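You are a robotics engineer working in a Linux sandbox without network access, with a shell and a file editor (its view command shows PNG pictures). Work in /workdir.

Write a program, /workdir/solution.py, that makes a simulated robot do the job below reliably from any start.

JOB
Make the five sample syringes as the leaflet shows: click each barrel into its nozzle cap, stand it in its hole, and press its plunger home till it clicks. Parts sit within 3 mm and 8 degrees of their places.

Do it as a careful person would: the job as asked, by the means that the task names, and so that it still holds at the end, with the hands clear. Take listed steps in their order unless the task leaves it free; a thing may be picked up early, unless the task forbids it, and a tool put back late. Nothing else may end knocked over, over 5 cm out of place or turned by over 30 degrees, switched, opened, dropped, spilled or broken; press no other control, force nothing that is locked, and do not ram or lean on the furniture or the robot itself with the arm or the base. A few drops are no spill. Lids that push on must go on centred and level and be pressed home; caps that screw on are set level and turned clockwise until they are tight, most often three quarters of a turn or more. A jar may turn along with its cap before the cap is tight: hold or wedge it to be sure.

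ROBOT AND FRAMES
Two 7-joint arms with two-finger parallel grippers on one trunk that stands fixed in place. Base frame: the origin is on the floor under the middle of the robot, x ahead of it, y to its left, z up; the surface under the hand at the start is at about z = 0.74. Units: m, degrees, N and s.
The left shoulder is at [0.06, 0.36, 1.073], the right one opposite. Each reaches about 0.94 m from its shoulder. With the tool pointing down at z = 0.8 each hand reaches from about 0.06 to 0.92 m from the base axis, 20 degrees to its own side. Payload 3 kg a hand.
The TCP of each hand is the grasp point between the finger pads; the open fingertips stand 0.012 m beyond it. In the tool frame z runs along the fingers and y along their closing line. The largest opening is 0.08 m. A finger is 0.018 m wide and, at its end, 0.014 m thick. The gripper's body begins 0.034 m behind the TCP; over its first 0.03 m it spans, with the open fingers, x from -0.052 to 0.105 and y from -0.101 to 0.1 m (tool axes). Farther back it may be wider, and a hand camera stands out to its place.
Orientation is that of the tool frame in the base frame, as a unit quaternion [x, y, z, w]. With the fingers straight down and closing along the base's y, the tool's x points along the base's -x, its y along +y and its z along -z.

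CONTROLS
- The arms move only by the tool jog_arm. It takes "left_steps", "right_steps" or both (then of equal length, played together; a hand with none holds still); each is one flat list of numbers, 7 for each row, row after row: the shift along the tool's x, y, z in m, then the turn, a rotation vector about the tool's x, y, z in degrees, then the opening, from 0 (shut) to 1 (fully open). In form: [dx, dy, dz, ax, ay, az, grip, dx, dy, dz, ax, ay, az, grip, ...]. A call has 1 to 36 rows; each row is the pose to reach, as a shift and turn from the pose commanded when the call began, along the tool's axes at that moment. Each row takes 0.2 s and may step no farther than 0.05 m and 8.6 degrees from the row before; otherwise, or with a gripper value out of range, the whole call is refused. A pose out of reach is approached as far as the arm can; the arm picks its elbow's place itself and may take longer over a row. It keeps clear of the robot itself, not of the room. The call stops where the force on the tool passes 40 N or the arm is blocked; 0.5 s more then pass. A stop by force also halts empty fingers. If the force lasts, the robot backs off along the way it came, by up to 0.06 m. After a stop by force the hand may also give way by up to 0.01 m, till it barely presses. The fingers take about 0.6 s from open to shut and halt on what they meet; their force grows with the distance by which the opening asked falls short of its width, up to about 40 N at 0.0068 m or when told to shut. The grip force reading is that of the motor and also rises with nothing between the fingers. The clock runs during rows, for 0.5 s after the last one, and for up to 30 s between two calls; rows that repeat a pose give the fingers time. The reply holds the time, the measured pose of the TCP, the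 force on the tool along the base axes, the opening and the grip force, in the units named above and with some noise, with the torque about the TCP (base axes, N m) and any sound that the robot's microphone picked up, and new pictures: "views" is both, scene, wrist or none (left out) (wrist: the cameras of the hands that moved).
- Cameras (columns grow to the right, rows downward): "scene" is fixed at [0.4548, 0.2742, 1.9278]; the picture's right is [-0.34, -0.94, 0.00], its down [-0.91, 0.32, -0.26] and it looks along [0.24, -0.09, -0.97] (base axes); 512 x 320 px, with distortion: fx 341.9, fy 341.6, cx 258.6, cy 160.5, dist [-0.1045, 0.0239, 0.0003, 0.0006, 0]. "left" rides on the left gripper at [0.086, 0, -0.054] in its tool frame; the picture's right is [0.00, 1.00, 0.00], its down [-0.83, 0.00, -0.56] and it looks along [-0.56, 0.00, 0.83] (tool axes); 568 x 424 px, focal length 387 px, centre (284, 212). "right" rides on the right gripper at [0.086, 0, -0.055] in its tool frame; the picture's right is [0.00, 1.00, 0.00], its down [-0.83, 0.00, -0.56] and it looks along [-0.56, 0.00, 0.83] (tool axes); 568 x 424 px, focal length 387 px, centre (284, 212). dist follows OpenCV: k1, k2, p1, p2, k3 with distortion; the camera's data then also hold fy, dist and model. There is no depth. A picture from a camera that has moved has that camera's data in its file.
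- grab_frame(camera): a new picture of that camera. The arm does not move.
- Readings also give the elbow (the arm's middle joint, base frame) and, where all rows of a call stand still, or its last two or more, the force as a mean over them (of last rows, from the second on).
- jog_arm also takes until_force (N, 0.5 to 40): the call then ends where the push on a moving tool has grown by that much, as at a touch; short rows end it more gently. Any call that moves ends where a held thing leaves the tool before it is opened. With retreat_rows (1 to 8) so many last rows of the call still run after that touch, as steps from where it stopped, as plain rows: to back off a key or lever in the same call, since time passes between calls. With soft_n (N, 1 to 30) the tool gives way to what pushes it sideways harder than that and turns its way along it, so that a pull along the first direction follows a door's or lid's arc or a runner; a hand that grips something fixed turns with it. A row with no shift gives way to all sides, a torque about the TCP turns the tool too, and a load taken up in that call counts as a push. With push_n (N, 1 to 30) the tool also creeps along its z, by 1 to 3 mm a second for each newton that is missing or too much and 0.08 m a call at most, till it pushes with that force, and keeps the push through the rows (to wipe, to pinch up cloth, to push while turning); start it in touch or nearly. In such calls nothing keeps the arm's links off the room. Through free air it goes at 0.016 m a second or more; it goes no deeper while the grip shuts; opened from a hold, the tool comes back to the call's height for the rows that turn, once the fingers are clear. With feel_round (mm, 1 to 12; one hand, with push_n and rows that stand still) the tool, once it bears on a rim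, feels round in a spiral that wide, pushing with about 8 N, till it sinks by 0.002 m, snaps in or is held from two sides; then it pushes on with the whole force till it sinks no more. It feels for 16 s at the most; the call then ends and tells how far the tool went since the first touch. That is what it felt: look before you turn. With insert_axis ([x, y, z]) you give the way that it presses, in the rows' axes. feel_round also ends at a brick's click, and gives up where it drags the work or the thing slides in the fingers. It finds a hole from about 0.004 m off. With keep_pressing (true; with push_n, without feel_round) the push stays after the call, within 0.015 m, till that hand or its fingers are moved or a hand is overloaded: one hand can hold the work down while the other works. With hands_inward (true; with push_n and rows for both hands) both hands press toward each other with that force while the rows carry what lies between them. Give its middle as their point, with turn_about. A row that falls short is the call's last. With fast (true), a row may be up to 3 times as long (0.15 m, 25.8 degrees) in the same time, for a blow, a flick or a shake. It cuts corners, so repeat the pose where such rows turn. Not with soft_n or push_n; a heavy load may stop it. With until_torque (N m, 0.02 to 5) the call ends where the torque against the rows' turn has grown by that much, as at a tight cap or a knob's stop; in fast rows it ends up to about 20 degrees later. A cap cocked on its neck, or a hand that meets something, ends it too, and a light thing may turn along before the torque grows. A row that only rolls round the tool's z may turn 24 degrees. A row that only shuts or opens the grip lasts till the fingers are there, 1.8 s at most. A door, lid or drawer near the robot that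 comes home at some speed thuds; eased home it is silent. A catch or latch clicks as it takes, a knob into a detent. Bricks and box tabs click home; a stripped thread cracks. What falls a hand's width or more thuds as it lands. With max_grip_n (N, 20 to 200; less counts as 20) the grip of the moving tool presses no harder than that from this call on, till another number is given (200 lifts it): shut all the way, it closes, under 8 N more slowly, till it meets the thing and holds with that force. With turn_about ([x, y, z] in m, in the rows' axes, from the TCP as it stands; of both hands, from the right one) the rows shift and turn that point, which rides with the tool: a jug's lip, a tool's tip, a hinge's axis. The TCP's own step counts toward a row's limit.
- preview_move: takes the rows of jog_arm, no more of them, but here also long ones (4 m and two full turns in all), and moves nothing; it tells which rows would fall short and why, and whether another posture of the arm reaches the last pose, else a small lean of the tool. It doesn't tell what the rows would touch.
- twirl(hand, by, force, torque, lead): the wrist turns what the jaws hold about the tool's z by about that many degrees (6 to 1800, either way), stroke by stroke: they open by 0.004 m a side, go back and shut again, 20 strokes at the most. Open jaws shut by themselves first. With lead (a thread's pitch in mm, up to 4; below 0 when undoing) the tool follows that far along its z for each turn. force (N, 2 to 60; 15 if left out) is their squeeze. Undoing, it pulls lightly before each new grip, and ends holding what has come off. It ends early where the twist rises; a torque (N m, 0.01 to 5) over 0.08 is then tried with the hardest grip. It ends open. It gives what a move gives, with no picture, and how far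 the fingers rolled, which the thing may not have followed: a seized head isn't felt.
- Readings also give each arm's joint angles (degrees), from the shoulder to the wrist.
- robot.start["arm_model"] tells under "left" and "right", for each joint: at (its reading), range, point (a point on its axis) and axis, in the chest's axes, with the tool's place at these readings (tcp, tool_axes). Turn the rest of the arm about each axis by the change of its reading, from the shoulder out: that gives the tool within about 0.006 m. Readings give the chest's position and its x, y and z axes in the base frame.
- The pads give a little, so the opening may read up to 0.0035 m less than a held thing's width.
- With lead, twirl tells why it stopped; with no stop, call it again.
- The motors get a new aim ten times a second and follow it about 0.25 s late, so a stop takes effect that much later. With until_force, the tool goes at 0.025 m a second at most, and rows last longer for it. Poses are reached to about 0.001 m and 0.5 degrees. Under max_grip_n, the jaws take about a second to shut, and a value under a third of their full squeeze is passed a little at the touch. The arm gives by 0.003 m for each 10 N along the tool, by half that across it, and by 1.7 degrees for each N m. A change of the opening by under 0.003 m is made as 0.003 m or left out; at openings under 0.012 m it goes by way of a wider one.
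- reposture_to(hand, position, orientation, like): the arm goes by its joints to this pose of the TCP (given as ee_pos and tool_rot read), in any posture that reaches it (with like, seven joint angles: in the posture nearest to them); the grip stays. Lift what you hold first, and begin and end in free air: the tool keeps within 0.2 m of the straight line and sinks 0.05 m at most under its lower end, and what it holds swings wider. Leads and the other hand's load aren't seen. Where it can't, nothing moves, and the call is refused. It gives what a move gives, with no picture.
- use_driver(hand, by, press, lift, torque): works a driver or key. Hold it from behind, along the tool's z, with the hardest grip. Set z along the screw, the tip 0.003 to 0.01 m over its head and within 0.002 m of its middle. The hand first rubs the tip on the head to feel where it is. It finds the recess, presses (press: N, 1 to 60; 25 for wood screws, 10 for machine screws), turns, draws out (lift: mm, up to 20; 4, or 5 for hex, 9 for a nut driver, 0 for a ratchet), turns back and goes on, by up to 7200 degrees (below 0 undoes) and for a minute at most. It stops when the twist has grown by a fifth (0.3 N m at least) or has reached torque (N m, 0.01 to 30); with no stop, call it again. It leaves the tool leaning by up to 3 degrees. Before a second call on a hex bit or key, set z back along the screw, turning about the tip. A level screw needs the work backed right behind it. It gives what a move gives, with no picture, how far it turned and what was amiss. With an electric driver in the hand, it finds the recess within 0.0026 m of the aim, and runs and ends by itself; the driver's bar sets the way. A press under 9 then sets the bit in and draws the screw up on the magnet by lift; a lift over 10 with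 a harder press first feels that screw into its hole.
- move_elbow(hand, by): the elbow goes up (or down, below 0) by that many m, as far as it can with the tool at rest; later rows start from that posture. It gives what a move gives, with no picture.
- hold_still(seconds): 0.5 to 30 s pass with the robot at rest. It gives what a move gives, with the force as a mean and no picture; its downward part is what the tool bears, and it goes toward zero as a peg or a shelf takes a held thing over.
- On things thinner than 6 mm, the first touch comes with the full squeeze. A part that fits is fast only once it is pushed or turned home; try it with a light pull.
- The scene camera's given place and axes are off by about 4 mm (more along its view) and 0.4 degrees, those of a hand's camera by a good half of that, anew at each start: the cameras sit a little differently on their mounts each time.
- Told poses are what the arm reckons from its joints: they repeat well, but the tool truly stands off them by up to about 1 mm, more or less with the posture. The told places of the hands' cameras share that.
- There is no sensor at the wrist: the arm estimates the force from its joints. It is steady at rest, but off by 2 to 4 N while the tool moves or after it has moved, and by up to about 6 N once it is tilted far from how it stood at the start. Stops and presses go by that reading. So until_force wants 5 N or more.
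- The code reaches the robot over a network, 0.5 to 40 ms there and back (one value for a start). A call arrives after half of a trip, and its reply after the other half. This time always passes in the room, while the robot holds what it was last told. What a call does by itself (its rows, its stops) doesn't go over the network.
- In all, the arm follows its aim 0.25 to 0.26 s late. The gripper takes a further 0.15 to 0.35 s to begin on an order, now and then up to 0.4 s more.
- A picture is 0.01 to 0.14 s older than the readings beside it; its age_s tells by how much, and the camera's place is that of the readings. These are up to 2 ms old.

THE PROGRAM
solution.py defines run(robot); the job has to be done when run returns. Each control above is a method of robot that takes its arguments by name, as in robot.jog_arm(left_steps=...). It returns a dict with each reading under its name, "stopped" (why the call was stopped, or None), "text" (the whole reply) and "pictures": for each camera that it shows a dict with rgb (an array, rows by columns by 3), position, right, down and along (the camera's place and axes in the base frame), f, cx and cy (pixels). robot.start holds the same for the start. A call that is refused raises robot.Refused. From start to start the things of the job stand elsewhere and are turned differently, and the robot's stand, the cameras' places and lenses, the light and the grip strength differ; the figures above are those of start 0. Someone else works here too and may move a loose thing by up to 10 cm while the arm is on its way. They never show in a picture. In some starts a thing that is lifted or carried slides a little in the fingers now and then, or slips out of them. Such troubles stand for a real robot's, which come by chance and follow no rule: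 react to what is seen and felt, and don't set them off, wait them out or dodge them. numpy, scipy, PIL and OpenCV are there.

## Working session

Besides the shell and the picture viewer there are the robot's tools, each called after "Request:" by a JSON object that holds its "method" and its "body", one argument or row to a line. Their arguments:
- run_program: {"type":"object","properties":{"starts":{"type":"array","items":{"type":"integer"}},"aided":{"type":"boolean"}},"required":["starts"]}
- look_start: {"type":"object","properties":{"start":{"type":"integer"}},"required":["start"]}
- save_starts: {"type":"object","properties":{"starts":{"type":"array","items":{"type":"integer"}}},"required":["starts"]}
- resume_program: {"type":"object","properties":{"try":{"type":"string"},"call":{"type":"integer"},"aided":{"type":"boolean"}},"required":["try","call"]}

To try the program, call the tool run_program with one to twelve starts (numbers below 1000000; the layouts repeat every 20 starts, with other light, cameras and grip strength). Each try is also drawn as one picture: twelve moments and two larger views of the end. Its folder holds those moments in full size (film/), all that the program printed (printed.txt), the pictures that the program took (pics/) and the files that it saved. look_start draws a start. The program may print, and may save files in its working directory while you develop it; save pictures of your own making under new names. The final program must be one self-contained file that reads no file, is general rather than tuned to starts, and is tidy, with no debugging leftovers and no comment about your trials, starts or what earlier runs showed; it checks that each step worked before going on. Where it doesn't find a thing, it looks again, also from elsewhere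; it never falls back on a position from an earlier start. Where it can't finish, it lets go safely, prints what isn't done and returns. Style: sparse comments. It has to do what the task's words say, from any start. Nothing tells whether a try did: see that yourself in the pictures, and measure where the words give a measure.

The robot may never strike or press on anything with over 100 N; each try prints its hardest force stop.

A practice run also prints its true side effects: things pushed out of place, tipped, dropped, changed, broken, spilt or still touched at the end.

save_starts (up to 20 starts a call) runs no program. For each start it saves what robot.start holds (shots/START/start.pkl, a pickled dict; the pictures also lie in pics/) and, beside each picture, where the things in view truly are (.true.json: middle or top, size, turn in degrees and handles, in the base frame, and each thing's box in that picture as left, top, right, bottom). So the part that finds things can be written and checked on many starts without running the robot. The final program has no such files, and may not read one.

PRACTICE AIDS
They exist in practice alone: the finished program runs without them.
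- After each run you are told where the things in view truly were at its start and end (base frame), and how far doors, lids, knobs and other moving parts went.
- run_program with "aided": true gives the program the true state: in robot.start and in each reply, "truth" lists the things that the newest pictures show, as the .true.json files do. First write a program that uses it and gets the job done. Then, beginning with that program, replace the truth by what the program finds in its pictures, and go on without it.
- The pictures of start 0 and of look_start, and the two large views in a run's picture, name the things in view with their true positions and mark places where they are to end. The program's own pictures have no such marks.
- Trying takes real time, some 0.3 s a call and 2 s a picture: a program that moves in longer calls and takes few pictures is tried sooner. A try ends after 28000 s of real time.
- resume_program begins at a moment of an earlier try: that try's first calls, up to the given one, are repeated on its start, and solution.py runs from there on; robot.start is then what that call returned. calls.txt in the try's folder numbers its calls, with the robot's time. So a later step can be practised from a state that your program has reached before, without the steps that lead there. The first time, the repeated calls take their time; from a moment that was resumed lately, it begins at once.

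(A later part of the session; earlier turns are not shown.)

```bash
cd /workdir && cat src/d_plan.py
```

```text
MOVE_COST = 3.0
BLOCKED_COST = 7.0
ROLLS = np.array([pose(rotation=about(UP, a)) for a in range(0, 360, 4)])


class Grip:
    """A way to hold a part: its pose in the tool frame and the width between the pads.

    The closing fingers turn a lying part on the table by `skew`, so that the hand can stand askew to it.
    When it is let go on the table, the part tips over into the pose `rest`.
    """

    def __init__(self, T, width, cost=0.0, skew=0, rest=None):
        self.T, self.width, self.cost, self.skew = T, width, cost, skew
        self.rest = T if rest is None else rest
        self.angle = float(np.degrees(np.arctan2(-T[0, 2], -T[2, 2])))
        self.endwise = abs(T[1, 2]) > 0.5
        self.pinch = width < 6 * MM

    def resting(self):
        return Grip(self.rest, self.width)

    def tipping(self, angle):
        """The same grip for a part that is set on its foot's edge and tips to that angle from the fingers."""
        return Grip(self.T, self.width, self.cost, rest=pose(self.T[:3, 3], frame(-about([0, 1, 0], angle)[:, 2])))

    def turned(self, place, part=1.0):
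        pivot = apply(place, local(self.T, 5 * MM * UP) * UP)
        return pose(pivot, about(UP, self.skew * part)) @ shifted(place, -pivot)


class Stance:
    """A tool pose with a grip, reached straight down from `hover`, where the arm's joints read `joints`."""

    def __init__(self, hand, grip, T, opening, lift, cost, blocked):
        self.hand, self.grip, self.T, self.opening, self.cost, self.blocked = hand, grip, T, opening, cost, blocked
        self.hover, self.joints = shifted(T, lift * UP), None


def cost_of(*stances):
    return sum(s.cost if s else np.inf for s in stances)


def cross_grip(part, angle, station=None, depth=None, cost=0.0):
    """Holds the part across its axis, whose foot end points `angle` from the fingers toward the camera.

    The axis passes `depth` beyond the TCP at `station`; by default as deep and as near the top as the table
    under a lying part and its flange or disc allow.
    """
    sine, cosine = np.sin(np.radians(angle)), np.cos(np.radians(angle))
    if depth is None:
        rise = resting_rise(part)
        height = part.below(rise) + rise * (part.top - 0.022 if station is None else station)
        slant = np.radians(abs(angle)) + np.arcsin(rise)
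        depth = max(3.5 * MM, 12 * MM - (height - 2 * MM - 9 * MM * abs(np.cos(slant))) / np.sin(slant))
    if station is None and part.kind == "cap":
        station = (12 * MM - depth) * cosine + 9 * MM * abs(sine) + 3 * MM
    elif station is None:
        station = part.top - 5 * MM - (depth + 7 * MM) * cosine - 9 * MM * abs(sine)
    down = np.array([sine, 0, cosine])
    radius = {"barrel": BODY_R, "cap": CAP_R, "plunger": 0.9 * PISTON_R}[part.kind][part.size]
    return Grip(pose(depth * UP + station * down, frame(-down)), 2 * radius, cost)


def working_grips(part):
    """The grips from which a barrel or plunger can be fitted."""
    if stands(part):
        return [cross_grip(part, a, depth=3.5 * MM, cost=c) for a, c in ((0, .2), (20, 0), (35, 0), (50, .3), (65, .9), (-25, .9))]
    return [cross_grip(part, a, cost=c) for a, c in ((37, .2), (45, 0), (55, .2), (65, .7), (77, 1.5))]


def stands(part):
    return part.kind != "barrel" and part.T[2, 2] > 0.9


def raising_grips(cap):
    """The grips with which a lying cap can be stood up."""
    return [cross_grip(cap, a, s, cost=0.5).tipping(rest) for a, s, rest in ((44, 0.011, 32), (-62, 0.014, -52))]


def carrying_grips(part):
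    """The grips for moving a part on the table."""
    ends = [np.array([0, side, 0.0]) for side in (1, -1)]
    if part.kind == "cap":
        if stands(part):
            return [cross_grip(part, a, s, d, c + abs(a) / 150) for a in (0, 25, -25, -45) for s, d, c in ((0.019, 0.005, 0), (0.022, 0.008, 0.7))]
        if part.T[2, 2] < -0.9:
            laying = [cross_grip(part, a, 0.018, 0.006).tipping(rest) for a, rest in ((28, 48), (-48, -68))]
            return [Grip(g.T @ END_FOR_END, g.width, rest=g.rest @ END_FOR_END) for g in laying]
        grips = raising_grips(part) + [cross_grip(part, a, CAP_L / 2, cost=0.3) for a in (90, -90)]
        return grips + [Grip(pose(8 * MM * UP - end * part.middle[2], frame(end)), CAP_L, 0.5) for end in ends]
    grips = working_grips(part)
    if stands(part):
        return grips
    grips += [cross_grip(part, a, s * part.top, cost=abs(s - 0.55) + abs(abs(a) - 90) / 150)
              for a in (90, -90, 120, 60) for s in (0.33, 0.55, 0.75)]
    if part.kind == "barrel":
        grips += [Grip(pose((12.4 * MM + BODY_R[part.size]) * UP - end * (part.top - 1.4 * MM), frame(end)), 3.2 * MM, 1.3) for end in ends]
    return grips


def awkward_grips(part):
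    """More ways to take a part that is hemmed in."""
    if part.T[2, 2] < 0.5:
        grips = [cross_grip(part, side * a, s * part.top, cost=abs(s - 0.55) + abs(a - 90) / 100)
                 for side in (1, -1) for a in range(50, 131, 8) for s in (0.33, 0.55, 0.75)]
        grips += [g for g in carrying_grips(part) if g.endwise]
        return [Grip(g.T, g.width, g.cost + abs(skew) / 14, skew) for g in grips for skew in range(-42, 43, 14)]
    angles, (low, high, rim, _) = range(-78, 79, 6), part.rods[-1]
    if part.kind == "cap":
        return [cross_grip(part, a, 0.021, 7 * MM, 1) for a in angles]
    grips = [Grip(cross_grip(part, a, (low + high) / 2, 6 * MM).T, 2 * rim, 2.5) for a in angles]
    return grips + [cross_grip(part, a, None, 7 * MM, 1) for a in angles if part.kind == "barrel"]


def per_scene(method):
    """Keeps the results of a planner's method for as long as nothing has moved."""
    @functools.wraps(method)
    def kept(self, *args):
        state = (len(self.failures), b"".join(t.world(self.scene.tools).tobytes() for t in self.scene.known + self.scene.unexplored))
        if self.kept.get("state") != state:
            self.kept = {"state": state}
        if (method, args) not in self.kept:
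            self.kept[method, args] = method(self, *args)
        return self.kept[method, args]
    return kept


class Planner:
    """Chooses grips and poses among the things of the scene."""

    def __init__(self, scene, chains):
        self.scene, self.chains = scene, chains
        self.failures, self.verdicts, self.kept = [], {}, {}

    def postures(self, hand, poses, relief, near=None):
        """The best posture for each pose, and its cost (infinite where there is none)."""
        chain = self.chains[hand]
        joints, costs = np.zeros((len(poses), 7)), np.full(len(poses), np.inf)
        within = np.flatnonzero(chain.spans(poses))
        if len(within):
            q, good = chain.postures(poses[within])
            flat = q.reshape(-1, 7)
            cost = chain.strain(flat) + (0 if near is None else np.linalg.norm(flat - near, axis=1) / 200)
            cost = np.where(good.ravel() & relief.clears_arm(*chain.balls(flat)), cost, np.inf).reshape(-1, 3)
            joints[within], costs[within] = q[np.arange(len(q)), cost.argmin(1)], cost.min(1)
        return joints, costs

    def rolls(self, hand, part, place, grip, slack, lenient):
        """The stances that hold the part at a place and keep the hand clear of things, rolled about its axis."""
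        place = grip.turned(place)
        axis, skew = place[:3, 2], np.radians(abs(grip.skew))
        steep = abs(axis[2]) > 0.5
        if steep:
            opening = 2 * max(r for _, _, r, _ in part.rods) + (13 if slack else 7) * MM
        else:
            opening = (grip.width + (10 if grip.pinch else 7) * MM) / np.cos(skew) + 18 * MM * np.tan(skew)
        held = pose(grip.T[:3, 3], frame(grip.T[:3, 2], np.array([1e-3, 0, 1])))
        poses = pose(place[:3, 3], frame(axis, np.array([1e-3, 0, -1]))) @ ROLLS[::1 if grip.endwise else 3 if steep else 2] @ np.linalg.inv(held)
        outward = unit(place[:2, 3] - self.chains[hand].points[0, :2])
        poses = poses[(abs(poses[:, 2, 1]) < 0.28) & (poses[:, 2, 2] < -0.15) & (poses[:, :2, 2] @ outward > -0.6)
                      & self.chains[hand].spans(poses)]
        if not len(poses):
            return []
        relief = self.scene.relief(part)
        points = apply_all(poses, hand_skin(round(opening / MM)))
        rises = relief.rises(points)
        lifts = np.maximum(rises[:, -1], max(relief.rises(apply(place, part.skin(0.01)))[-1], 0.04)) + 2 * MM
        blocked = (rises[:, 0] > slack) & lenient
        if blocked.any():
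            rises[blocked] = self.scene.relief(*self.scene.loose, part).rises(points[blocked])
        early = np.clip(rises[:, 3], 0, slack)
        costs = (MARGIN_COST[(rises <= early[:, None]).sum(1)] + BLOCKED_COST * blocked + 2 * abs(poses[:, 2, 1])
                 + 0.3 * (1 + poses[:, 2, 2]) + 20 * early)
        return [Stance(hand, grip, shifted(T, e * UP), opening, lift - e, cost, b)
                for T, e, lift, cost, b in zip(poses, early, lifts, costs, blocked) if cost < np.inf]

    def best(self, hand, groups, relief):
        """The cheapest reachable stance of each group, or None."""
        chain, stances = self.chains[hand], [s for group in groups for s in group]
        if stances:
            low, costs = self.postures(hand, np.array([s.T for s in stances]), relief)
            high, keep = low.copy(), np.flatnonzero(costs < np.inf)
            if len(keep):
                high[keep], good = chain.solve([stances[k].hover for k in keep], low[keep], rounds=14)
                change = abs(high[keep] - low[keep]).max(1)
                costs[keep] = np.where(good & (change < 50), np.maximum(costs[keep], chain.strain(high[keep])) + change / 80, np.inf)
            for stance, joints, cost in zip(stances, high, costs):
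                stance.joints = joints
                stance.cost += cost + 2.5 * sum(alike(stance.T, T) for T in self.failures)
        return [min((s for s in group if s.cost < np.inf), key=cost_of, default=None) for group in groups]

    def stances(self, hand, part, pairs, slack=0.0, lenient=False):
        """The best stance for each (place, grip). It may end `slack` higher; `lenient` admits loose parts in the way."""
        groups = [self.rolls(hand, part, place, grip, slack, lenient) for place, grip in pairs]
        return self.best(hand, groups, self.scene.relief(part))

    @per_scene
    def picks(self, part, lenient=True):
        """The stances that take a part off the table, best first."""
        found = []
        for grips in (carrying_grips, awkward_grips):
            if all(s.cost > MOVE_COST + 1 for s in found):
                pairs = [(part.T, g) for g in grips(part)]
                found += [s for hand in HANDS for s in self.stances(hand, part, pairs, lenient=lenient)
                          if s and (not s.grip.skew or self.turns_freely(part, s.grip))]
        return sorted(found, key=lambda s: s.cost + s.grip.cost)

    def turns_freely(self, part, grip):
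        points = apply_all(np.array([grip.turned(part.T, k / 3) for k in range(4)]), part.skin(0.008))
        gaps = [o.distance(points).min(1) for o in self.scene.others(part) if o.distance(part.place) < 0.15]
        return all(gap.min() > min(gap[0] - 2 * MM, 2 * MM) for gap in gaps)

    @per_scene
    def free_places(self, part, upright, hands, shun):
        """(pose, cost) for open spots on the table within reach of the hands, away from the points to shun."""
        low, high = self.scene.rack.T[:2, 3] + TABLE_SPAN
        spots = np.array([[x, y, TABLE_Z + 0.01] for x in spaced(low[0] + 0.03, 0.88, 0.015) for y in spaced(low[1] + 0.06, high[1] - 0.06, 0.015)])
        others = self.scene.others(part) + self.scene.unexplored
        room = np.min([o.distance(spots) for o in others], 0)
        reach = np.max([np.linalg.norm(spots[:, :2] - self.chains[h].points[0, :2], axis=1) for h in hands], 0)
        inland = np.minimum(spots[:, :2] - low, high - spots[:, :2]).min(1)
        costs = 2 * np.exp(-room / 0.03) + 3 * np.exp(-inland / 0.035) + 12 * np.maximum(reach - 0.7, 0)
        costs += sum(4 * np.exp(-(np.linalg.norm(spots[:, :2] - p[:2], axis=1) / 0.2) ** 2) for p in shun)
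        costs += 0.7 * np.linalg.norm(spots - self.scene.whereabouts(part), axis=1)
        costs[room < 0.022] = np.inf
        places, skin = [], part.skin(0.008)
        for _ in range(12):
            k = costs.argmin()
            for T in [pose([*spots[k, :2], TABLE_Z])] if upright else [lying(part, spots[k], a) for a in range(0, 360, 30)]:
                points = apply(T, skin)
                inland = min((points[:, :2] - low).min(), (high - points[:, :2]).min())
                if min(o.distance(points).min() for o in others) > 0.008 and inland > 0.018 and costs[k] < np.inf:
                    places.append((T, costs[k] + (not upright) * 5 * np.exp(-inland / 0.025)))
            costs[np.linalg.norm(spots - spots[k], axis=1) < 0.05] = np.inf
        return places

    def relocation(self, part, picks, upright, user=None, later=None, shun=()):
        """The cheapest (cost, pick, place) that moves the part to a free spot; `later` prices the places."""
        best = (np.inf, None, None)
        for hand in HANDS:
            own = [s for s in picks if s.hand == hand and (not upright or s.grip.T[2, 2] < -0.2)][:8]
            places = self.free_places(part, upright, frozenset({hand, user or hand}), tuple(map(tuple, shun))) if own else []
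            if later and places:
                places = [(T, cost + more) for (T, cost), more in zip(places, later([T for T, _ in places])) if more < np.inf]
            pairs = list(itertools.product(sorted(places, key=lambda p: p[1])[:5 if upright else 24], own))
            for ((T, cost), pick), put in zip(pairs, self.put_stances(hand, part, [(T, s.grip) for (T, _), s in pairs])):
                total = MOVE_COST + cost + pick.grip.cost + cost_of(pick, put)
                if total < best[0]:
                    best = (total, pick, T)
        return best

    def put_stances(self, hand, part, pairs):
        flat = all(abs(T[2, 2]) < 0.5 for T, _ in pairs)
        return self.stances(hand, part, [(T, grip.resting()) for T, grip in pairs], 3 * MM * (flat and part.hand is not None))

    def click_stances(self, hand, barrel, cap, pairs, lenient=False):
        places = [pose(T[:3, 3] + CAPPED * UP) for T, _ in pairs]
        others, skin = self.scene.others(barrel, cap), barrel.skin(0.005)
        roomy = [T[2, 2] > 0.99 and min(o.distance(apply(P, skin)).min() for o in others) > 3 * MM for (T, _), P in zip(pairs, places)]
        found = iter(self.stances(hand, barrel, [(P, g) for P, (_, g), ok in zip(places, pairs, roomy) if ok], lenient=lenient))
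        return [next(found) if ok else None for ok in roomy]

    def next_move(self, part):
        """The first move toward fitting a part: (cost, thing, pick, place), with no place if it can be fitted now."""
        cap = self.scene.cap_for(part)
        goal, slack = self.scene.goal(part)
        grips, options = working_grips(part), []
        for hand in HANDS:
            ends = self.stances(hand, part, [(goal, g) for g in grips], slack, True)
            usable = [g for g, end in zip(grips, ends) if end]
            picks = self.stances(hand, part, [(part.T, g) for g in usable], lenient=True)
            clicks = self.click_stances(hand, part, cap, [(cap.T, g) for g in usable], True) if cap else picks
            for end, pick, click in zip(filter(None, ends), picks, clicks):
                needs = [(cap, click), (part, pick)] if cap else [(part, pick)]
                options.append((end.cost + end.grip.cost + sum(min(cost_of(s), MOVE_COST + 1) for _, s in needs), end, needs))
        best = (np.inf, None, None, None)
        for bound, end, needs in sorted(options, key=lambda o: o[0]):
            if bound > best[0] - 0.5:
                break
            total, moves, stances = end.cost + end.grip.cost, [], [(part, end)]
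            for thing, direct in needs:
                cost, pick, place = cost_of(direct), direct, None
                if cost > MOVE_COST + 1:
                    cost, pick, place = min((cost, pick, place), self.preparation(thing, part, end), key=lambda m: m[0])
                total += cost
                stances.append((part if place is None else thing, pick))
                if place is not None:
                    moves.append((thing, pick, place))
            if total < best[0]:
                blocked = [(t, s) for t, s in stances if s.blocked]
                free = [m for m in moves if not m[1].blocked]
                move = free[0] if free else self.clearing(*blocked[0], [s.T[:3, 3] for _, s in stances]) if blocked else (part, needs[-1][1], None)
                if move:
                    best = (total, *move)
        return best

    def preparation(self, thing, part, end):
        """A relocation after which the hand and grip of `end` can take the part, or click it into the cap."""
        def later(places):
            pairs = [(T, end.grip) for T in places]
            found = self.stances(end.hand, part, pairs) if thing is part else self.click_stances(end.hand, part, thing, pairs)
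            return [cost_of(s) for s in found]

        move = self.relocation(thing, self.picks(thing), thing.kind == "cap" or stands(thing), end.hand, later)
        return move if move[0] < 3 * MOVE_COST else min(move, self.detour(thing, end.hand), key=lambda m: m[0])

    @per_scene
    def detour(self, thing, user):
        """A relocation to where the part can be taken anew for its preparation."""
        def later(places):
            return np.min([[cost_of(s) for s in self.stances(hand, thing, [(T, g) for T in places])]
                           for hand in HANDS for g in raising_grips(thing)], 0)

        if thing.kind == "cap" and not stands(thing):
            cost, pick, place = self.relocation(thing, self.picks(thing), False, later=later)
        else:
            cost, pick, place = self.relocation(thing, self.picks(thing), stands(thing), user, shun=[thing.place])
        raised = self.relocation(thing, self.picks(thing), True, user) if thing.kind == "cap" and not stands(thing) else (np.inf,)
        return min((cost + 2 * MOVE_COST, pick, place), (raised[0] + MOVE_COST, *raised[1:]), key=lambda m: m[0])

    def clearing(self, held, stance, shun):
        """A move that takes a loose part out of the way of a stance, or None."""
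        hand = make_hand(stance.opening).at(stance.T)

        def gap(thing):
            skin = apply(thing.T, thing.skin(0.005))
            return min(hand.distance(skin - drop * UP).min() for drop in spaced(0, 0.12, 0.01))

        in_way = sorted((t for t in self.scene.loose if t is not held and gap(t) < 6 * MM), key=gap)
        return next(filter(None, (self.removal(t, shun, False) for t in in_way)), None)

    def removal(self, thing, shun, lenient):
        """A move toward getting a part to an open spot away from the rack and the points to shun, or None."""
        _, pick, place = self.relocation(thing, self.picks(thing, lenient), stands(thing), shun=shun + [self.scene.rack.place])
        return pick and (self.clearing(thing, pick, [thing.place]) if pick.blocked else (thing, pick, place))

    def access(self, thing):
        """What it costs to take a part, or to click into a cap, with the other loose parts out of the way."""
        stances = list(self.picks(thing))
        if thing.kind == "cap":
            barrel = make_barrel(thing.size)
            stances += [s for hand in HANDS for s in self.click_stances(hand, barrel, thing, [(thing.T, g) for g in working_grips(barrel)], True) if s]
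        return min((s.cost + s.grip.cost - BLOCKED_COST * s.blocked for s in stances), default=np.inf)

    def shut_in(self, thing):
        """Tells if a loose part will be much harder to get at once the syringes stand in the rack."""
        scene, key = self.scene, (thing, *thing.place.round(2))
        if key not in self.verdicts:
            future = copy.copy(scene)
            future.unexplored = [p.at(scene.goal(p)[0]) for p in scene.barrels + scene.plungers * (thing.kind == "plunger")
                                 if thing.kind == "plunger" or p.size != thing.size]
            later = Planner(future, self.chains).access(thing) if scene.rack.distance(thing.place) < 0.15 else 0
            self.verdicts[key] = later > 3.5 and later > self.access(thing) + 1.5
        return self.verdicts[key]

    def choose(self, parts, current):
        """The next move toward fitting one of the parts, with that part: (part, thing, pick, place), or None."""
        scene = self.scene
        urgent = [t for t in scene.loose if self.shut_in(t) and any(p.size == t.size for p in parts)]
        for thing in urgent:
            move = self.removal(thing, [], True)
            if move:
                return thing, *move

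        def urgency(part):
            return part is not current, min(scene.rack.distance(t.place) for t in (part, scene.cap_for(part) or part))

        best, choice = np.inf, None
        for group in ([p for p in parts if any(t.size == p.size for t in urgent)], parts):
            for part in sorted(group, key=urgency):
                cost, *move = self.next_move(part)
                if cost < best:
                    best, choice = cost, (part, *move)
                if best < 3 * MOVE_COST:
                    break
            if choice:
                break
        return choice

    def press_stances(self, plunger):
        """Each hand's stance that sets the shut fingertips on the middle of a plunger's disc when it is home."""
        top = apply(self.scene.goal(plunger)[0], PLUNGER_L[plunger.size] * UP)
        relief, poses = self.scene.relief(plunger), []
        for tilt, azimuth in itertools.product((0, 20, 35, 50, 65, -20, -40), range(0, 360, 15)):
            R = about(UP, azimuth) @ about([0, 1, 0], -tilt) @ DOWN
            poses.append(pose(top - R @ [9 * MM * np.sign(tilt), 0, 12 * MM], R))
        rises = relief.rises(apply_all(np.array(poses), hand_skin(0)))
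        costs = MARGIN_COST[(rises <= 0).sum(1)]
        found = [self.best(hand, [[Stance(hand, None, T, 0, max(r[-1], 0.03 + plunger.T[2, 3] + PLUNGER_L[plunger.size] - top[2]) + 4 * MM, cost + 1 + T[2, 2], False)
                                   for T, r, cost in zip(poses, rises, costs) if cost < np.inf]], relief)[0] for hand in HANDS]
        return [s for s in found if s]


def alike(A, B):
    return np.linalg.norm(A[:3, 3] - B[:3, 3]) < 0.015 and abs(A[:3, :3] - B[:3, :3]).max() < 0.12


class Scene:
    """What is known of the things on the table; a thing that has not been found has no pose."""

    def __init__(self, tools):
        self.tools = tools
        self.rack = make_rack()
        self.barrels, self.caps, self.plungers = ([make(i) for i in range(5)] for make in (make_barrel, make_cap, make_plunger))
        self.things = [self.rack, *make_holders(), make_leaflet(), *self.plungers, *self.barrels, *self.caps]
        self.unexplored = [Thing("unexplored", boxes=[box((480, -900, 0), (1100, 900, 170)), box((930, -900, 0), (1100, 900, 270))]).at(pose(TABLE_Z * UP))]
        self.pressed = set()
        self.reliefs = {}

    def others(self, *left_out):
        return [t for t in self.things if t.T is not None and not t.hand and t not in left_out]

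    @property
    def known(self):
        return [t for t in self.things if t.T is not None]

    @property
    def missing(self):
        return [t for t in self.things if t.T is None]

    @property
    def held(self):
        return next((t for t in self.things if t.hand), None)

    def lose(self, thing):
        """Forgets a thing's pose, and keeps the arms off the places where it may be."""
        skin = apply(thing.world(self.tools), thing.skin(0.02))
        height = 0.06 if thing.hand else skin[:, 2].max() - TABLE_Z
        zone = box([*(skin.min(0)[:2] - 0.1) / MM, 0], [*(skin.max(0)[:2] + 0.1) / MM, height / MM])
        self.unexplored.append(Thing("unexplored", boxes=[zone]).at(pose(TABLE_Z * UP)))
        self.pressed.discard(thing)
        thing.T = thing.hand = None

    def whereabouts(self, thing):
        return apply(thing.world(self.tools), thing.middle)

    @property
    def loose(self):
        return [t for t in self.others() if t.rods and not self.fitted(t)]

    def cap_for(self, part):
        return self.caps[part.size] if part.kind == "barrel" and self.caps[part.size] in self.things else None

    def join(self, barrel, cap):
        barrel.rods = [(z0 - CAPPED, z1 - CAPPED, r, s) for z0, z1, r, s in cap.rods] + barrel.rods
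        self.things.remove(cap)

    def goal(self, part):
        """Where a barrel or plunger belongs, and how far above that it may be let go."""
        seat = apply(self.rack.T, [0, (2 - part.size) * PITCH, SEATED])
        return (pose(seat), 5 * MM) if part.kind == "barrel" else (pose(seat + PRESSED * UP), 40 * MM)

    def leeway(self, part):
        return 4 * MM if part.kind == "barrel" else BARREL_L[part.size] - PRESSED - 15 * MM

    def fitted(self, part):
        """Tells if a capped barrel stands in its hole, or a plunger in its barrel."""
        if part.kind == "cap" or part.T is None or part.hand or self.cap_for(part):
            return False
        off = part.T[:3, 3] - self.goal(part)[0][:3, 3]
        return np.hypot(*off[:2]) < 4 * MM and -4 * MM < off[2] < self.leeway(part) and part.T[2, 2] > 0.995

    def relief(self, *left_out):
        things = self.others(*left_out) + self.unexplored
        key = b"".join(t.T.tobytes() for t in things)
        sides = (-0.62, 0.62) if self.rack.T is None else self.rack.T[1, 3] + TABLE_SPAN[:, 1] + [-0.13, 0.2]
        self.reliefs[key] = self.reliefs.pop(key, None) or Relief(things, sides)
        if len(self.reliefs) > 4:
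            del self.reliefs[next(iter(self.reliefs))]
        return self.reliefs[key]
```

```bash
cd /workdir && cat src/e_motion.py dbg.py
```

```text
PARKS = np.array([[0.42, 0.42, 1.1], [0.34, 0.54, 1.12], [0.35, 0.46, 1.12], [0.26, 0.62, 1.12]])
WIDE = 0.08


class Setback(Exception):
    """A step did not work out; the job goes on from what is then seen."""


def other_hand(hand):
    return HANDS[hand == "left"]


class Arms:
    """Moves the arms clear of the scene and of each other, and keeps their latest readings."""

    def __init__(self, robot):
        self.robot, start = robot, robot.start
        chest = pose(start["chest position"], np.transpose(start["chest axes"]))
        self.chains = {hand: Chain(start["arm_model"][hand], chest) for hand in HANDS}
        self.cameras = {hand: Camera(hand, start["pictures"][hand]) for hand in HANDS}
        self.tools, self.aims, self.widths, self.joints = {}, {}, {}, {}
        self.openings = dict.fromkeys(HANDS, WIDE)
        self.refused = []
        self.scene = Scene(self.tools)
        self.planner = Planner(self.scene, self.chains)
        self.read(start)
        self.aims.update(self.tools)

    def read(self, reply, moved=None, aim=None):
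        for hand in HANDS:
            self.tools[hand] = pose(reply[f"{hand}_ee_pos"], Rotation.from_quat(reply[f"{hand}_tool_rot"]).as_matrix())
            self.widths[hand], self.joints[hand] = reply[f"{hand}_width"], np.array(reply[f"{hand}_joint angles"])
        if moved:
            # The joints stick a little, so a full correction overshoots: the next move makes up for part of the miss.
            shift, twist = difference(aim, self.tools[moved])
            trust = 1 if reply["stopped"] or np.linalg.norm(shift) > 0.02 else 0.35
            self.aims[moved] = aim @ pose(trust * shift, turn(np.radians(trust * twist)))
        part = self.scene.held
        if part and self.widths[part.hand] < 0.7 * MM:
            self.scene.lose(part)
            raise Setback(f"the {part} slipped out of the fingers")
        return reply

    def jog(self, hand, T, step=0.025, hold=0, **options):
        """Moves in a straight line; with until_force, the reply's "stopped" tells of a touch."""
        shift, twist = difference(self.aims[hand], T)
        count = int(np.clip(np.ceil(max(np.linalg.norm(shift) / step, np.linalg.norm(twist) / 6)), 1, 36 - hold))
        rows = [[*(part * shift), *(part * twist), self.openings[hand] / WIDE] for part in np.minimum(np.arange(1, count + hold + 1) / count, 1)]
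        reply = self.read(self.robot.jog_arm(**{f"{hand}_steps": np.ravel(rows).tolist()}, **options), hand, T)
        if reply["stopped"] and "until_force" not in options:
            self.wait()
            raise Setback(reply["stopped"])
        return reply

    def nudge(self, hand, shift, **options):
        return self.jog(hand, shifted(self.aims[hand], shift), **options)

    def level(self, hand, rise):
        """The pose straight over or under the hand's aim, that far above where the hand is."""
        return shifted(self.aims[hand], (self.tools[hand][2, 3] + rise - self.aims[hand][2, 3]) * UP)

    def wait(self):
        return self.read(self.robot.hold_still(seconds=0.5))

    def open_to(self, hand, opening):
        if opening != self.openings[hand]:
            self.openings[hand] = min(opening, WIDE)
            self.nudge(hand, 0, hold=2)

    def widest(self, T, opening, part, margin=2):
        """The widest opening from `opening` up at which a hand keeps one of MARGINS from all but the part."""
        relief = self.scene.relief(part)
        for width in range(2 * int(opening / MM / 2) + 2, 81, 2):
            skin = hand_skin(width)
            if relief.rises(apply(T, skin[skin[:, 2] > -0.033]))[margin] > 1 * MM:
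                break
            opening = width * MM
        return opening

    def picture(self, hand):
        self.wait()
        picture = self.robot.grab_frame(camera=hand)["pictures"][hand]
        return View(self.cameras[hand], picture, self.tools, self.widths[hand], self.shape(other_hand(hand)))

    def shape(self, hand):
        """A hand and its forearm as things."""
        elbow, wrist = self.chains[hand].forward(self.joints[hand])[1][0, 3:5]
        forearm = Thing("forearm", rods=[(-0.07, np.linalg.norm(elbow - wrist), 0.09, ROBOT)])
        return [make_hand(self.widths[hand]).at(self.tools[hand]), forearm.at(pose(wrist, frame(elbow - wrist)))]

    def skin(self, hand):
        """Points on a hand and on what it holds, in the tool frame."""
        points, part = hand_skin(round(self.widths[hand] / MM), 2), self.scene.held
        return np.vstack([points, apply(part.T, part.skin(0.012))]) if part and part.hand == hand else points

    def gaps(self, hand, postures, others_posture=None):
        """The distance from the other arm in each posture."""
        other = other_hand(hand)
        centres, radii = self.chains[hand].balls(postures)
        there, sizes = self.chains[other].balls(self.joints[other] if others_posture is None else others_posture)
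        return (np.linalg.norm(centres[:, :, None] - there, axis=-1) - radii[:, None] - sizes).min((1, 2))

    def lower(self, hand, T, force=8, tolerance=1.5 * MM):
        """Goes down to a pose in stages, ready to stop at a touch; returns the height that is left."""
        touches = 0
        for _ in range(14):
            left = self.tools[hand][2, 3] - T[2, 3]
            stage = max(left - 0.04, 0.008 if left > 0.014 else 0)
            if self.jog(hand, shifted(T, stage * UP), step=0.005 if stage else 0.002, until_force=force)["stopped"]:
                self.wait()
                touches += 1
                if touches == 2 or self.tools[hand][2, 3] - T[2, 3] < tolerance:
                    break
            elif not stage:
                break
        return self.tools[hand][2, 3] - T[2, 3]

    def rise(self, hand):
        """Lifts the hand straight up till it is clear of everything."""
        rises = self.scene.relief().headroom(apply(self.tools[hand], self.skin(hand)))
        if rises[-2] > -4 * MM and rises[-1] < 1:
            top = self.level(hand, rises[-1])
            if rises[-1] > 0.03:
                self.nudge(hand, 0.015 * UP, step=0.005)
            self.jog(hand, top, step=0.012)

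    def stretch_cost(self, hand, start, end):
        """The cost of going straight from one posture to another; infinite if that is not safe."""
        chain, relief = self.chains[hand], self.scene.relief()
        postures = np.linspace(start, end, 2 + int(abs(end - start) @ [1.5, 1.5, 1, 1.2, .6, .6, .3] / 2))
        poses = chain.forward(postures)[0]
        path, points = poses[:, :3, 3], apply_all(poses, self.skin(hand))
        safe = (not any(abs(np.array([start, end]) - pair).max() < 3 for pair in self.refused)
                and np.linalg.norm(path - np.linspace(path[0], path[-1], len(path)), axis=1).max() < 0.17
                and path[:, 2].min() > path[[0, -1], 2].min() - 0.04
                and relief.headroom(points)[:, -2].max() <= 0
                and relief.clears_arm(*chain.balls(postures))[1:].all()
                and self.gaps(hand, postures).min() >= min(0.01, self.gaps(hand, start)[0] - 2 * MM))
        if not safe:
            return np.inf
        # Loose things may have been moved since they were seen, so low stretches near them cost extra.
        wary = np.full(len(path), TABLE_Z + 0.05)
        for thing in self.scene.loose:
            near = np.linalg.norm(path[:, :2] - thing.place[:2], axis=1) < 0.2
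            wary[near] = np.maximum(wary[near], 2 * thing.place[2] - TABLE_Z + 0.015)
        sideways = np.linalg.norm(np.diff(points[:, ::10, :2], axis=0), axis=2).mean(1)
        cost = 40 + np.linalg.norm(end - start) + 2500 * sideways @ (points[..., 2].min(1) < wary)[1:]
        part = self.scene.held
        if part and part.hand == hand:
            carried = apply_all(poses, part.place[None])[:, 0]
            overhang = max(self.scene.rack.T[0, 3] + TABLE_SPAN[0, 0] + 0.08 - carried[:, 0].min(), 0)
            cost += 3000 * overhang + 300 * (carried[:, 2].max() - TABLE_Z)
        return cost

    def route(self, hand, T, joints):
        """The (pose, posture) stops of a safe way to a pose, or None."""
        chain, here = self.chains[hand], self.joints[hand]
        between = [here + part * (joints - here) for part in (0.33, 0.67)]
        ends = [(self.tools[hand], here), (T, joints)]
        ends += [(pose(self.tools[hand][:3, 3] * (1 - part) + T[:3, 3] * part, swing(M[:3, 2], -UP) @ M[:3, :3]), q)
                 for part, q, M in zip((0.33, 0.67), between, chain.forward(between)[0])]
        vias = [(shifted(E, up * UP + back * unit((chain.points[0] - E[:3, 3]) * [1, 1, 0])), q) for E, q in ends
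                for up, back in ((.04, 0), (.09, 0), (.16, 0), (.05, .07), (.14, .1), (.25, .05), (.28, .16))]
        vias += [(shifted(E, up * UP + away * unit((E[:3, 3] - self.tools[other_hand(hand)][:3, 3]) * [1, 1, 0])), q) for E, q in ends[:2]
                 for up, away in ((.01, .06), (.06, .14))]
        postures, good = chain.solve([V for V, _ in vias], [q for _, q in vias])
        stops = ends[:2] + [(V, q) for (V, _), q, ok in zip(vias, postures, good) if ok]
        postures = np.array([q for _, q in stops])
        costs, checked = 40 + np.linalg.norm(postures[:, None] - postures, axis=2), set()
        while True:
            total, previous = dijkstra(costs, indices=1, return_predecessors=True)
            if total[0] == np.inf:
                return None
            way = [0]
            while way[-1] != 1:
                way.append(previous[way[-1]])
            unchecked = [pair for pair in zip(way, way[1:]) if pair not in checked]
            if not unchecked:
                return [stops[k] for k in way[1:]]
            for a, b in unchecked:
                costs[b, a] = self.stretch_cost(hand, postures[a], postures[b])
                checked.add((a, b))

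    def travel(self, hand, T, joints):
        for _ in range(6):
            if abs(self.tools[hand] - T).max() < 0.01 and abs(self.joints[hand] - joints).max() < 10:
                return
            self.rise(hand)
            route = self.route(hand, T, joints)
            if route is None:
                break
            if all(self.reposture(hand, *stop) for stop in route):
                return
        raise Setback(f"the {hand} arm has no clear way")

    def reposture(self, hand, T, joints):
        """Goes straight to a posture, in several legs if a held part is swung far; tells if the robot accepted that."""
        here = self.joints[hand]
        legs = 1 + int(abs(joints - here).max() / 130) * bool(self.scene.held)
        for E, q in [(self.chains[hand].forward(q)[0][0], q) for q in np.linspace(here, joints, legs + 1)[1:-1]] + [(T, joints)]:
            try:
                reply = self.robot.reposture_to(hand=hand, position=E[:3, 3].tolist(), like=q.tolist(),
                                                orientation=Rotation.from_matrix(E[:3, :3]).as_quat().tolist())
            except self.robot.Refused:
                self.refused += [(here, joints), (self.joints[hand], joints)]
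                return False
            if self.read(reply, hand, E)["stopped"]:
                self.wait()
                raise Setback(reply["stopped"])
        return True

    def park(self, hand, others_posture=None, may_ask=True):
        """Takes an arm back to its own side, clear of the posture that the other is about to take.

        With `may_ask`, the other arm is parked first if it bars the way.
        """
        poses = np.array([pose(p * [1, 1 if hand == "left" else -1, 1], DOWN) for p in PARKS])
        postures, costs = self.planner.postures(hand, poses, self.scene.relief())
        costs[self.scene.relief().rises(apply_all(poses, hand_skin(80, 2)))[:, -1] > 0] = np.inf
        crowding = np.maximum(0.12 - self.gaps(hand, postures, others_posture), 0)
        k = np.argmin(np.where(costs < np.inf, crowding, np.inf))
        if np.linalg.norm(self.tools[hand][:3, 3] - poses[k, :3, 3]) > 0.02:
            hemmed_in = self.gaps(hand, self.joints[hand])[0] < 0.1 and self.route(hand, poses[k], postures[k]) is None
            if hemmed_in and may_ask:
                self.park(other_hand(hand), may_ask=False)
            self.travel(hand, poses[k], postures[k])

    def hover(self, stance):
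        hand, T, joints = stance.hand, stance.hover, stance.joints
        lack = self.scene.relief().headroom(apply(T, self.skin(hand)))[-2] + 6 * MM
        if 0 < lack < 0.2:
            T = shifted(T, lack * UP)
            joints = self.chains[hand].solve(T, joints)[0][0]
        self.park(other_hand(hand), joints)
        self.travel(hand, T, joints)

    def viewpoints(self, hand, points, distances, azimuths, elevations, subjects=()):
        """(cost, pose, posture) for the ways to look at points, best first; the first of each range is preferred."""
        target, scene = np.mean(points, 0), self.scene
        choices = list(itertools.product(distances, azimuths, elevations))
        poses = np.array([aimed(target, *choice) for choice in choices])
        costs = abs(np.array(choices) - choices[0]) @ [6, 0.02 * (len(azimuths) < 8), 0.02]
        costs[scene.relief().rises(apply_all(poses, hand_skin(80, 2)))[:, -1] > 0] = np.inf
        costs[(poses[:, 0, 3] < 0.3) | (poses[:, 2, 3] < TABLE_Z + 0.07)] = np.inf
        clear = np.flatnonzero(costs < np.inf)
        postures, strain = self.planner.postures(hand, poses[clear], scene.relief(), self.joints[hand])
        screens = [t for t in scene.known if t not in subjects] + self.shape(other_hand(hand))
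        found = []
        for k, posture, cost, gap in zip(clear, postures, strain, self.gaps(hand, postures) if len(clear) else ()):
            if cost < np.inf and gap > 0.02:
                seen = unhidden(np.array(points), (poses[k] @ CAMERA)[:3, 3], screens, self.tools).mean() if subjects else 1
                if seen > 0.4:
                    found.append((costs[k] + 0.6 * cost + 6 * (1 - seen), poses[k], posture))
        return sorted(found, key=lambda v: v[0])

    def look(self, hand, viewpoints):
        """A view from the first viewpoint that the arm gets to, as a list that may be empty."""
        for _, T, posture in viewpoints[:4]:
            held = self.scene.held
            try:
                self.travel(hand, T, posture)
            except Setback:
                if held is not self.scene.held:
                    raise
                continue
            self.open_to(hand, WIDE)
            return [self.picture(hand)]
        return []


# ---- practice-only instrumentation ----
import pickle,time,base64,traceback
np.set_printoptions(precision=2,suppress=True,linewidth=200)
class Proxy:
    def __init__(s,robot,start=None,n=0):
        s._r=robot; s.start={**(start or {}),**{k:v for k,v in robot.start.items() if v is not None and k!='pictures' or not start}}; s.Refused=robot.Refused; s.n=n; s.clock=0; s.truth=[]; s.log=open('log.txt','w'); s.pics=0
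    def __getattr__(s,name):
        def call(**kw):
            try: r=getattr(s._r,name)(**kw)
            except s.Refused as e: print('   REFUSED',name,e,file=s.log,flush=True); raise
            s.n+=1; s.clock=r.get('clock',s.clock)
            if name=='grab_frame': s.truth=r.get('truth') or []; s.pics+=1
            h=kw.get('hand') or next((k for k in HANDS if k+'_steps' in kw),None)
            if h: print('      c%d'%s.n,name[:3],h[0],np.array(r[h+'_ee_pos'])*1e3,'F',r[h+'_ft_force'],'w',r[h+'_width'],kw.get('until_force',''),r.get('heard') or '',(r['stopped'] or '')[:110],file=s.log,flush=True)
            elif r.get('heard'): print('      heard',r['heard'],file=s.log)
            return r
        return call
def dump_scene(sc): return dict(things={str(t):(t.T,t.hand,t.rods) for t in sc.things},pressed=[p.size for p in sc.pressed],unexplored=[u.boxes for u in sc.unexplored])
def load_scene(sc,d):
    sc.things=[t for t in sc.things if str(t) in d['things']]
    for t in sc.things: t.T,t.hand,t.rods=d['things'][str(t)]
    sc.pressed={sc.plungers[i] for i in d['pressed']}; sc.unexplored=[Thing('unexplored',boxes=b).at(pose(TABLE_Z*UP)) for b in d['unexplored']]
def gangle(T): return np.degrees(np.arctan2(-T[0,2],-T[2,2]))
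BaseJob=Job
class Job(BaseJob):
    def __init__(s,robot):
        st=pickle.loads(base64.b64decode(STATE)) if 'STATE' in globals() else None
        fake={'arm_model':st['model'],'pictures':{h:{'rgb':np.full((424,568,3),100)} for h in HANDS}} if st else None
        super().__init__(Proxy(robot,fake,st['call'] if st else 0)); s.meta=open('meta.pkl','wb'); s.k=0; s.st=st; s.t0=time.process_time()
        if st:
            load_scene(s.scene,st['scene']); s.k=st['k']
            for h in HANDS: s.cameras[h].mount,s.cameras[h].gain=st['cams'][h]
            s.openings=st['openings']; s.destination=st['dest']; s.grip=st['grip'] and Grip(*st['grip'])
            s.current=next((t for t in s.scene.things if str(t)==st['current']),None)
    def say(s,*a): print(*a,file=s.robot.log,flush=True)
    def state(s):
        return dict(k=s.k,call=s.robot.n,scene=dump_scene(s.scene),cams={h:(c.mount,c.gain) for h,c in s.cameras.items()},openings=dict(s.openings),dest=s.destination,
            grip=s.grip and (s.grip.T,s.grip.width),current=str(s.current),tools=dict(s.tools),widths=dict(s.widths),joints=dict(s.joints),model=s.robot.start['arm_model'],chest=s.robot.start['chest position'])
    def survey(s):
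        if not s.st:
            super().survey(); s.say('surveyed; mounts',*[x for c in s.cameras.values() for D in [np.linalg.inv(CAMERA)@c.mount] for x in (D[:3,3]*1e3,Rotation.from_matrix(D[:3,:3]).as_rotvec(degrees=True))])
    def step(s):
        pickle.dump(('step',s.state()),s.meta); s.meta.flush()
        s.say('STEP',s.k,'call',s.robot.n,'clock',s.robot.clock,'cpu %.0f'%(time.process_time()-s.t0),'held',s.scene.held); s.k+=1
        if s.k>globals().get('STOP',999): return True
        try: return super().step()
        except (Setback,s.robot.Refused) as e: s.say('  SETBACK',e); raise
    def picture(s,hand):
        v=super().picture(hand); v.n=s.robot.pics-1
        pickle.dump(('view',dict(s.state(),hand=hand,f=v.f,c=v.centre+.5,truth=s.robot.truth)),s.meta); s.meta.flush(); s.say('      pic',v.n,hand)
        return v
    def true(s,t):
        p=s.scene.whereabouts(t); L=[x for x in s.robot.truth if t.kind in x['name']]
        if not L: return ''
        x=min(L,key=lambda x:np.linalg.norm(x['centre']-p)); T=t.world(s.tools)
        return 'err %s tilt %s'%((apply(T,UP*x['size'][2]/2)-x['centre'])*1e3,x['tilt'])
    def note(s,tag,*a):
        if tag=='hold':
            p,T,q=a; s.say('  hold',p,'q %.2f'%q,'foot',(T[:3,3]-s.grip.T[:3,3])*1e3,'ang %.1f y %.1f'%(gangle(T)-gangle(s.grip.T),np.degrees(T[1,2])))
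        elif tag=='line':
            p,t,met,views,A,B=a; s.say('  line',p,t,[v.n for v in views],*met.values(),'corr',(B-A)[:3,3]*1e3,'foot',(p.T[:3,3]-s.grip.T[:3,3])*1e3,'target',t.T[:3,3]*1e3,np.degrees(t.T[:2,2]))
        elif tag=='aligned':
            p,t,m=a; s.say('  aligned',(apply(p.world(s.tools),UP*p.foot)-apply(t.T,m))*1e3,np.degrees(p.world(s.tools)[:2,2]))
        elif tag=='push': s.say('  push',a[2],a[0].get('heard'))
        elif tag=='plan':
            c,t,pick,place=a[0]; s.say('  plan %.1f'%c,t,pick.hand,'pinch' if pick.grip.pinch else '%.0f'%gangle(pick.grip.T),t.place,'' if place is None else place[:2,3])
        elif tag=='standing': s.say('  standing',*[(str(p),m,(p.T[:3,3]-s.scene.goal(p)[0][:3,3])*1e3) for p,m in a[1].items()])
        else: s.say(' ',tag,*[round(x,4) if isinstance(x,float) else x for x in a])
    def finish(s):
        if 'STOP' not in globals(): super().finish()
        print('steps',s.k,'calls',s.robot.n,'pics',s.robot.pics,'clock',s.robot.clock,'cpu %.0f'%(time.process_time()-s.t0))
```

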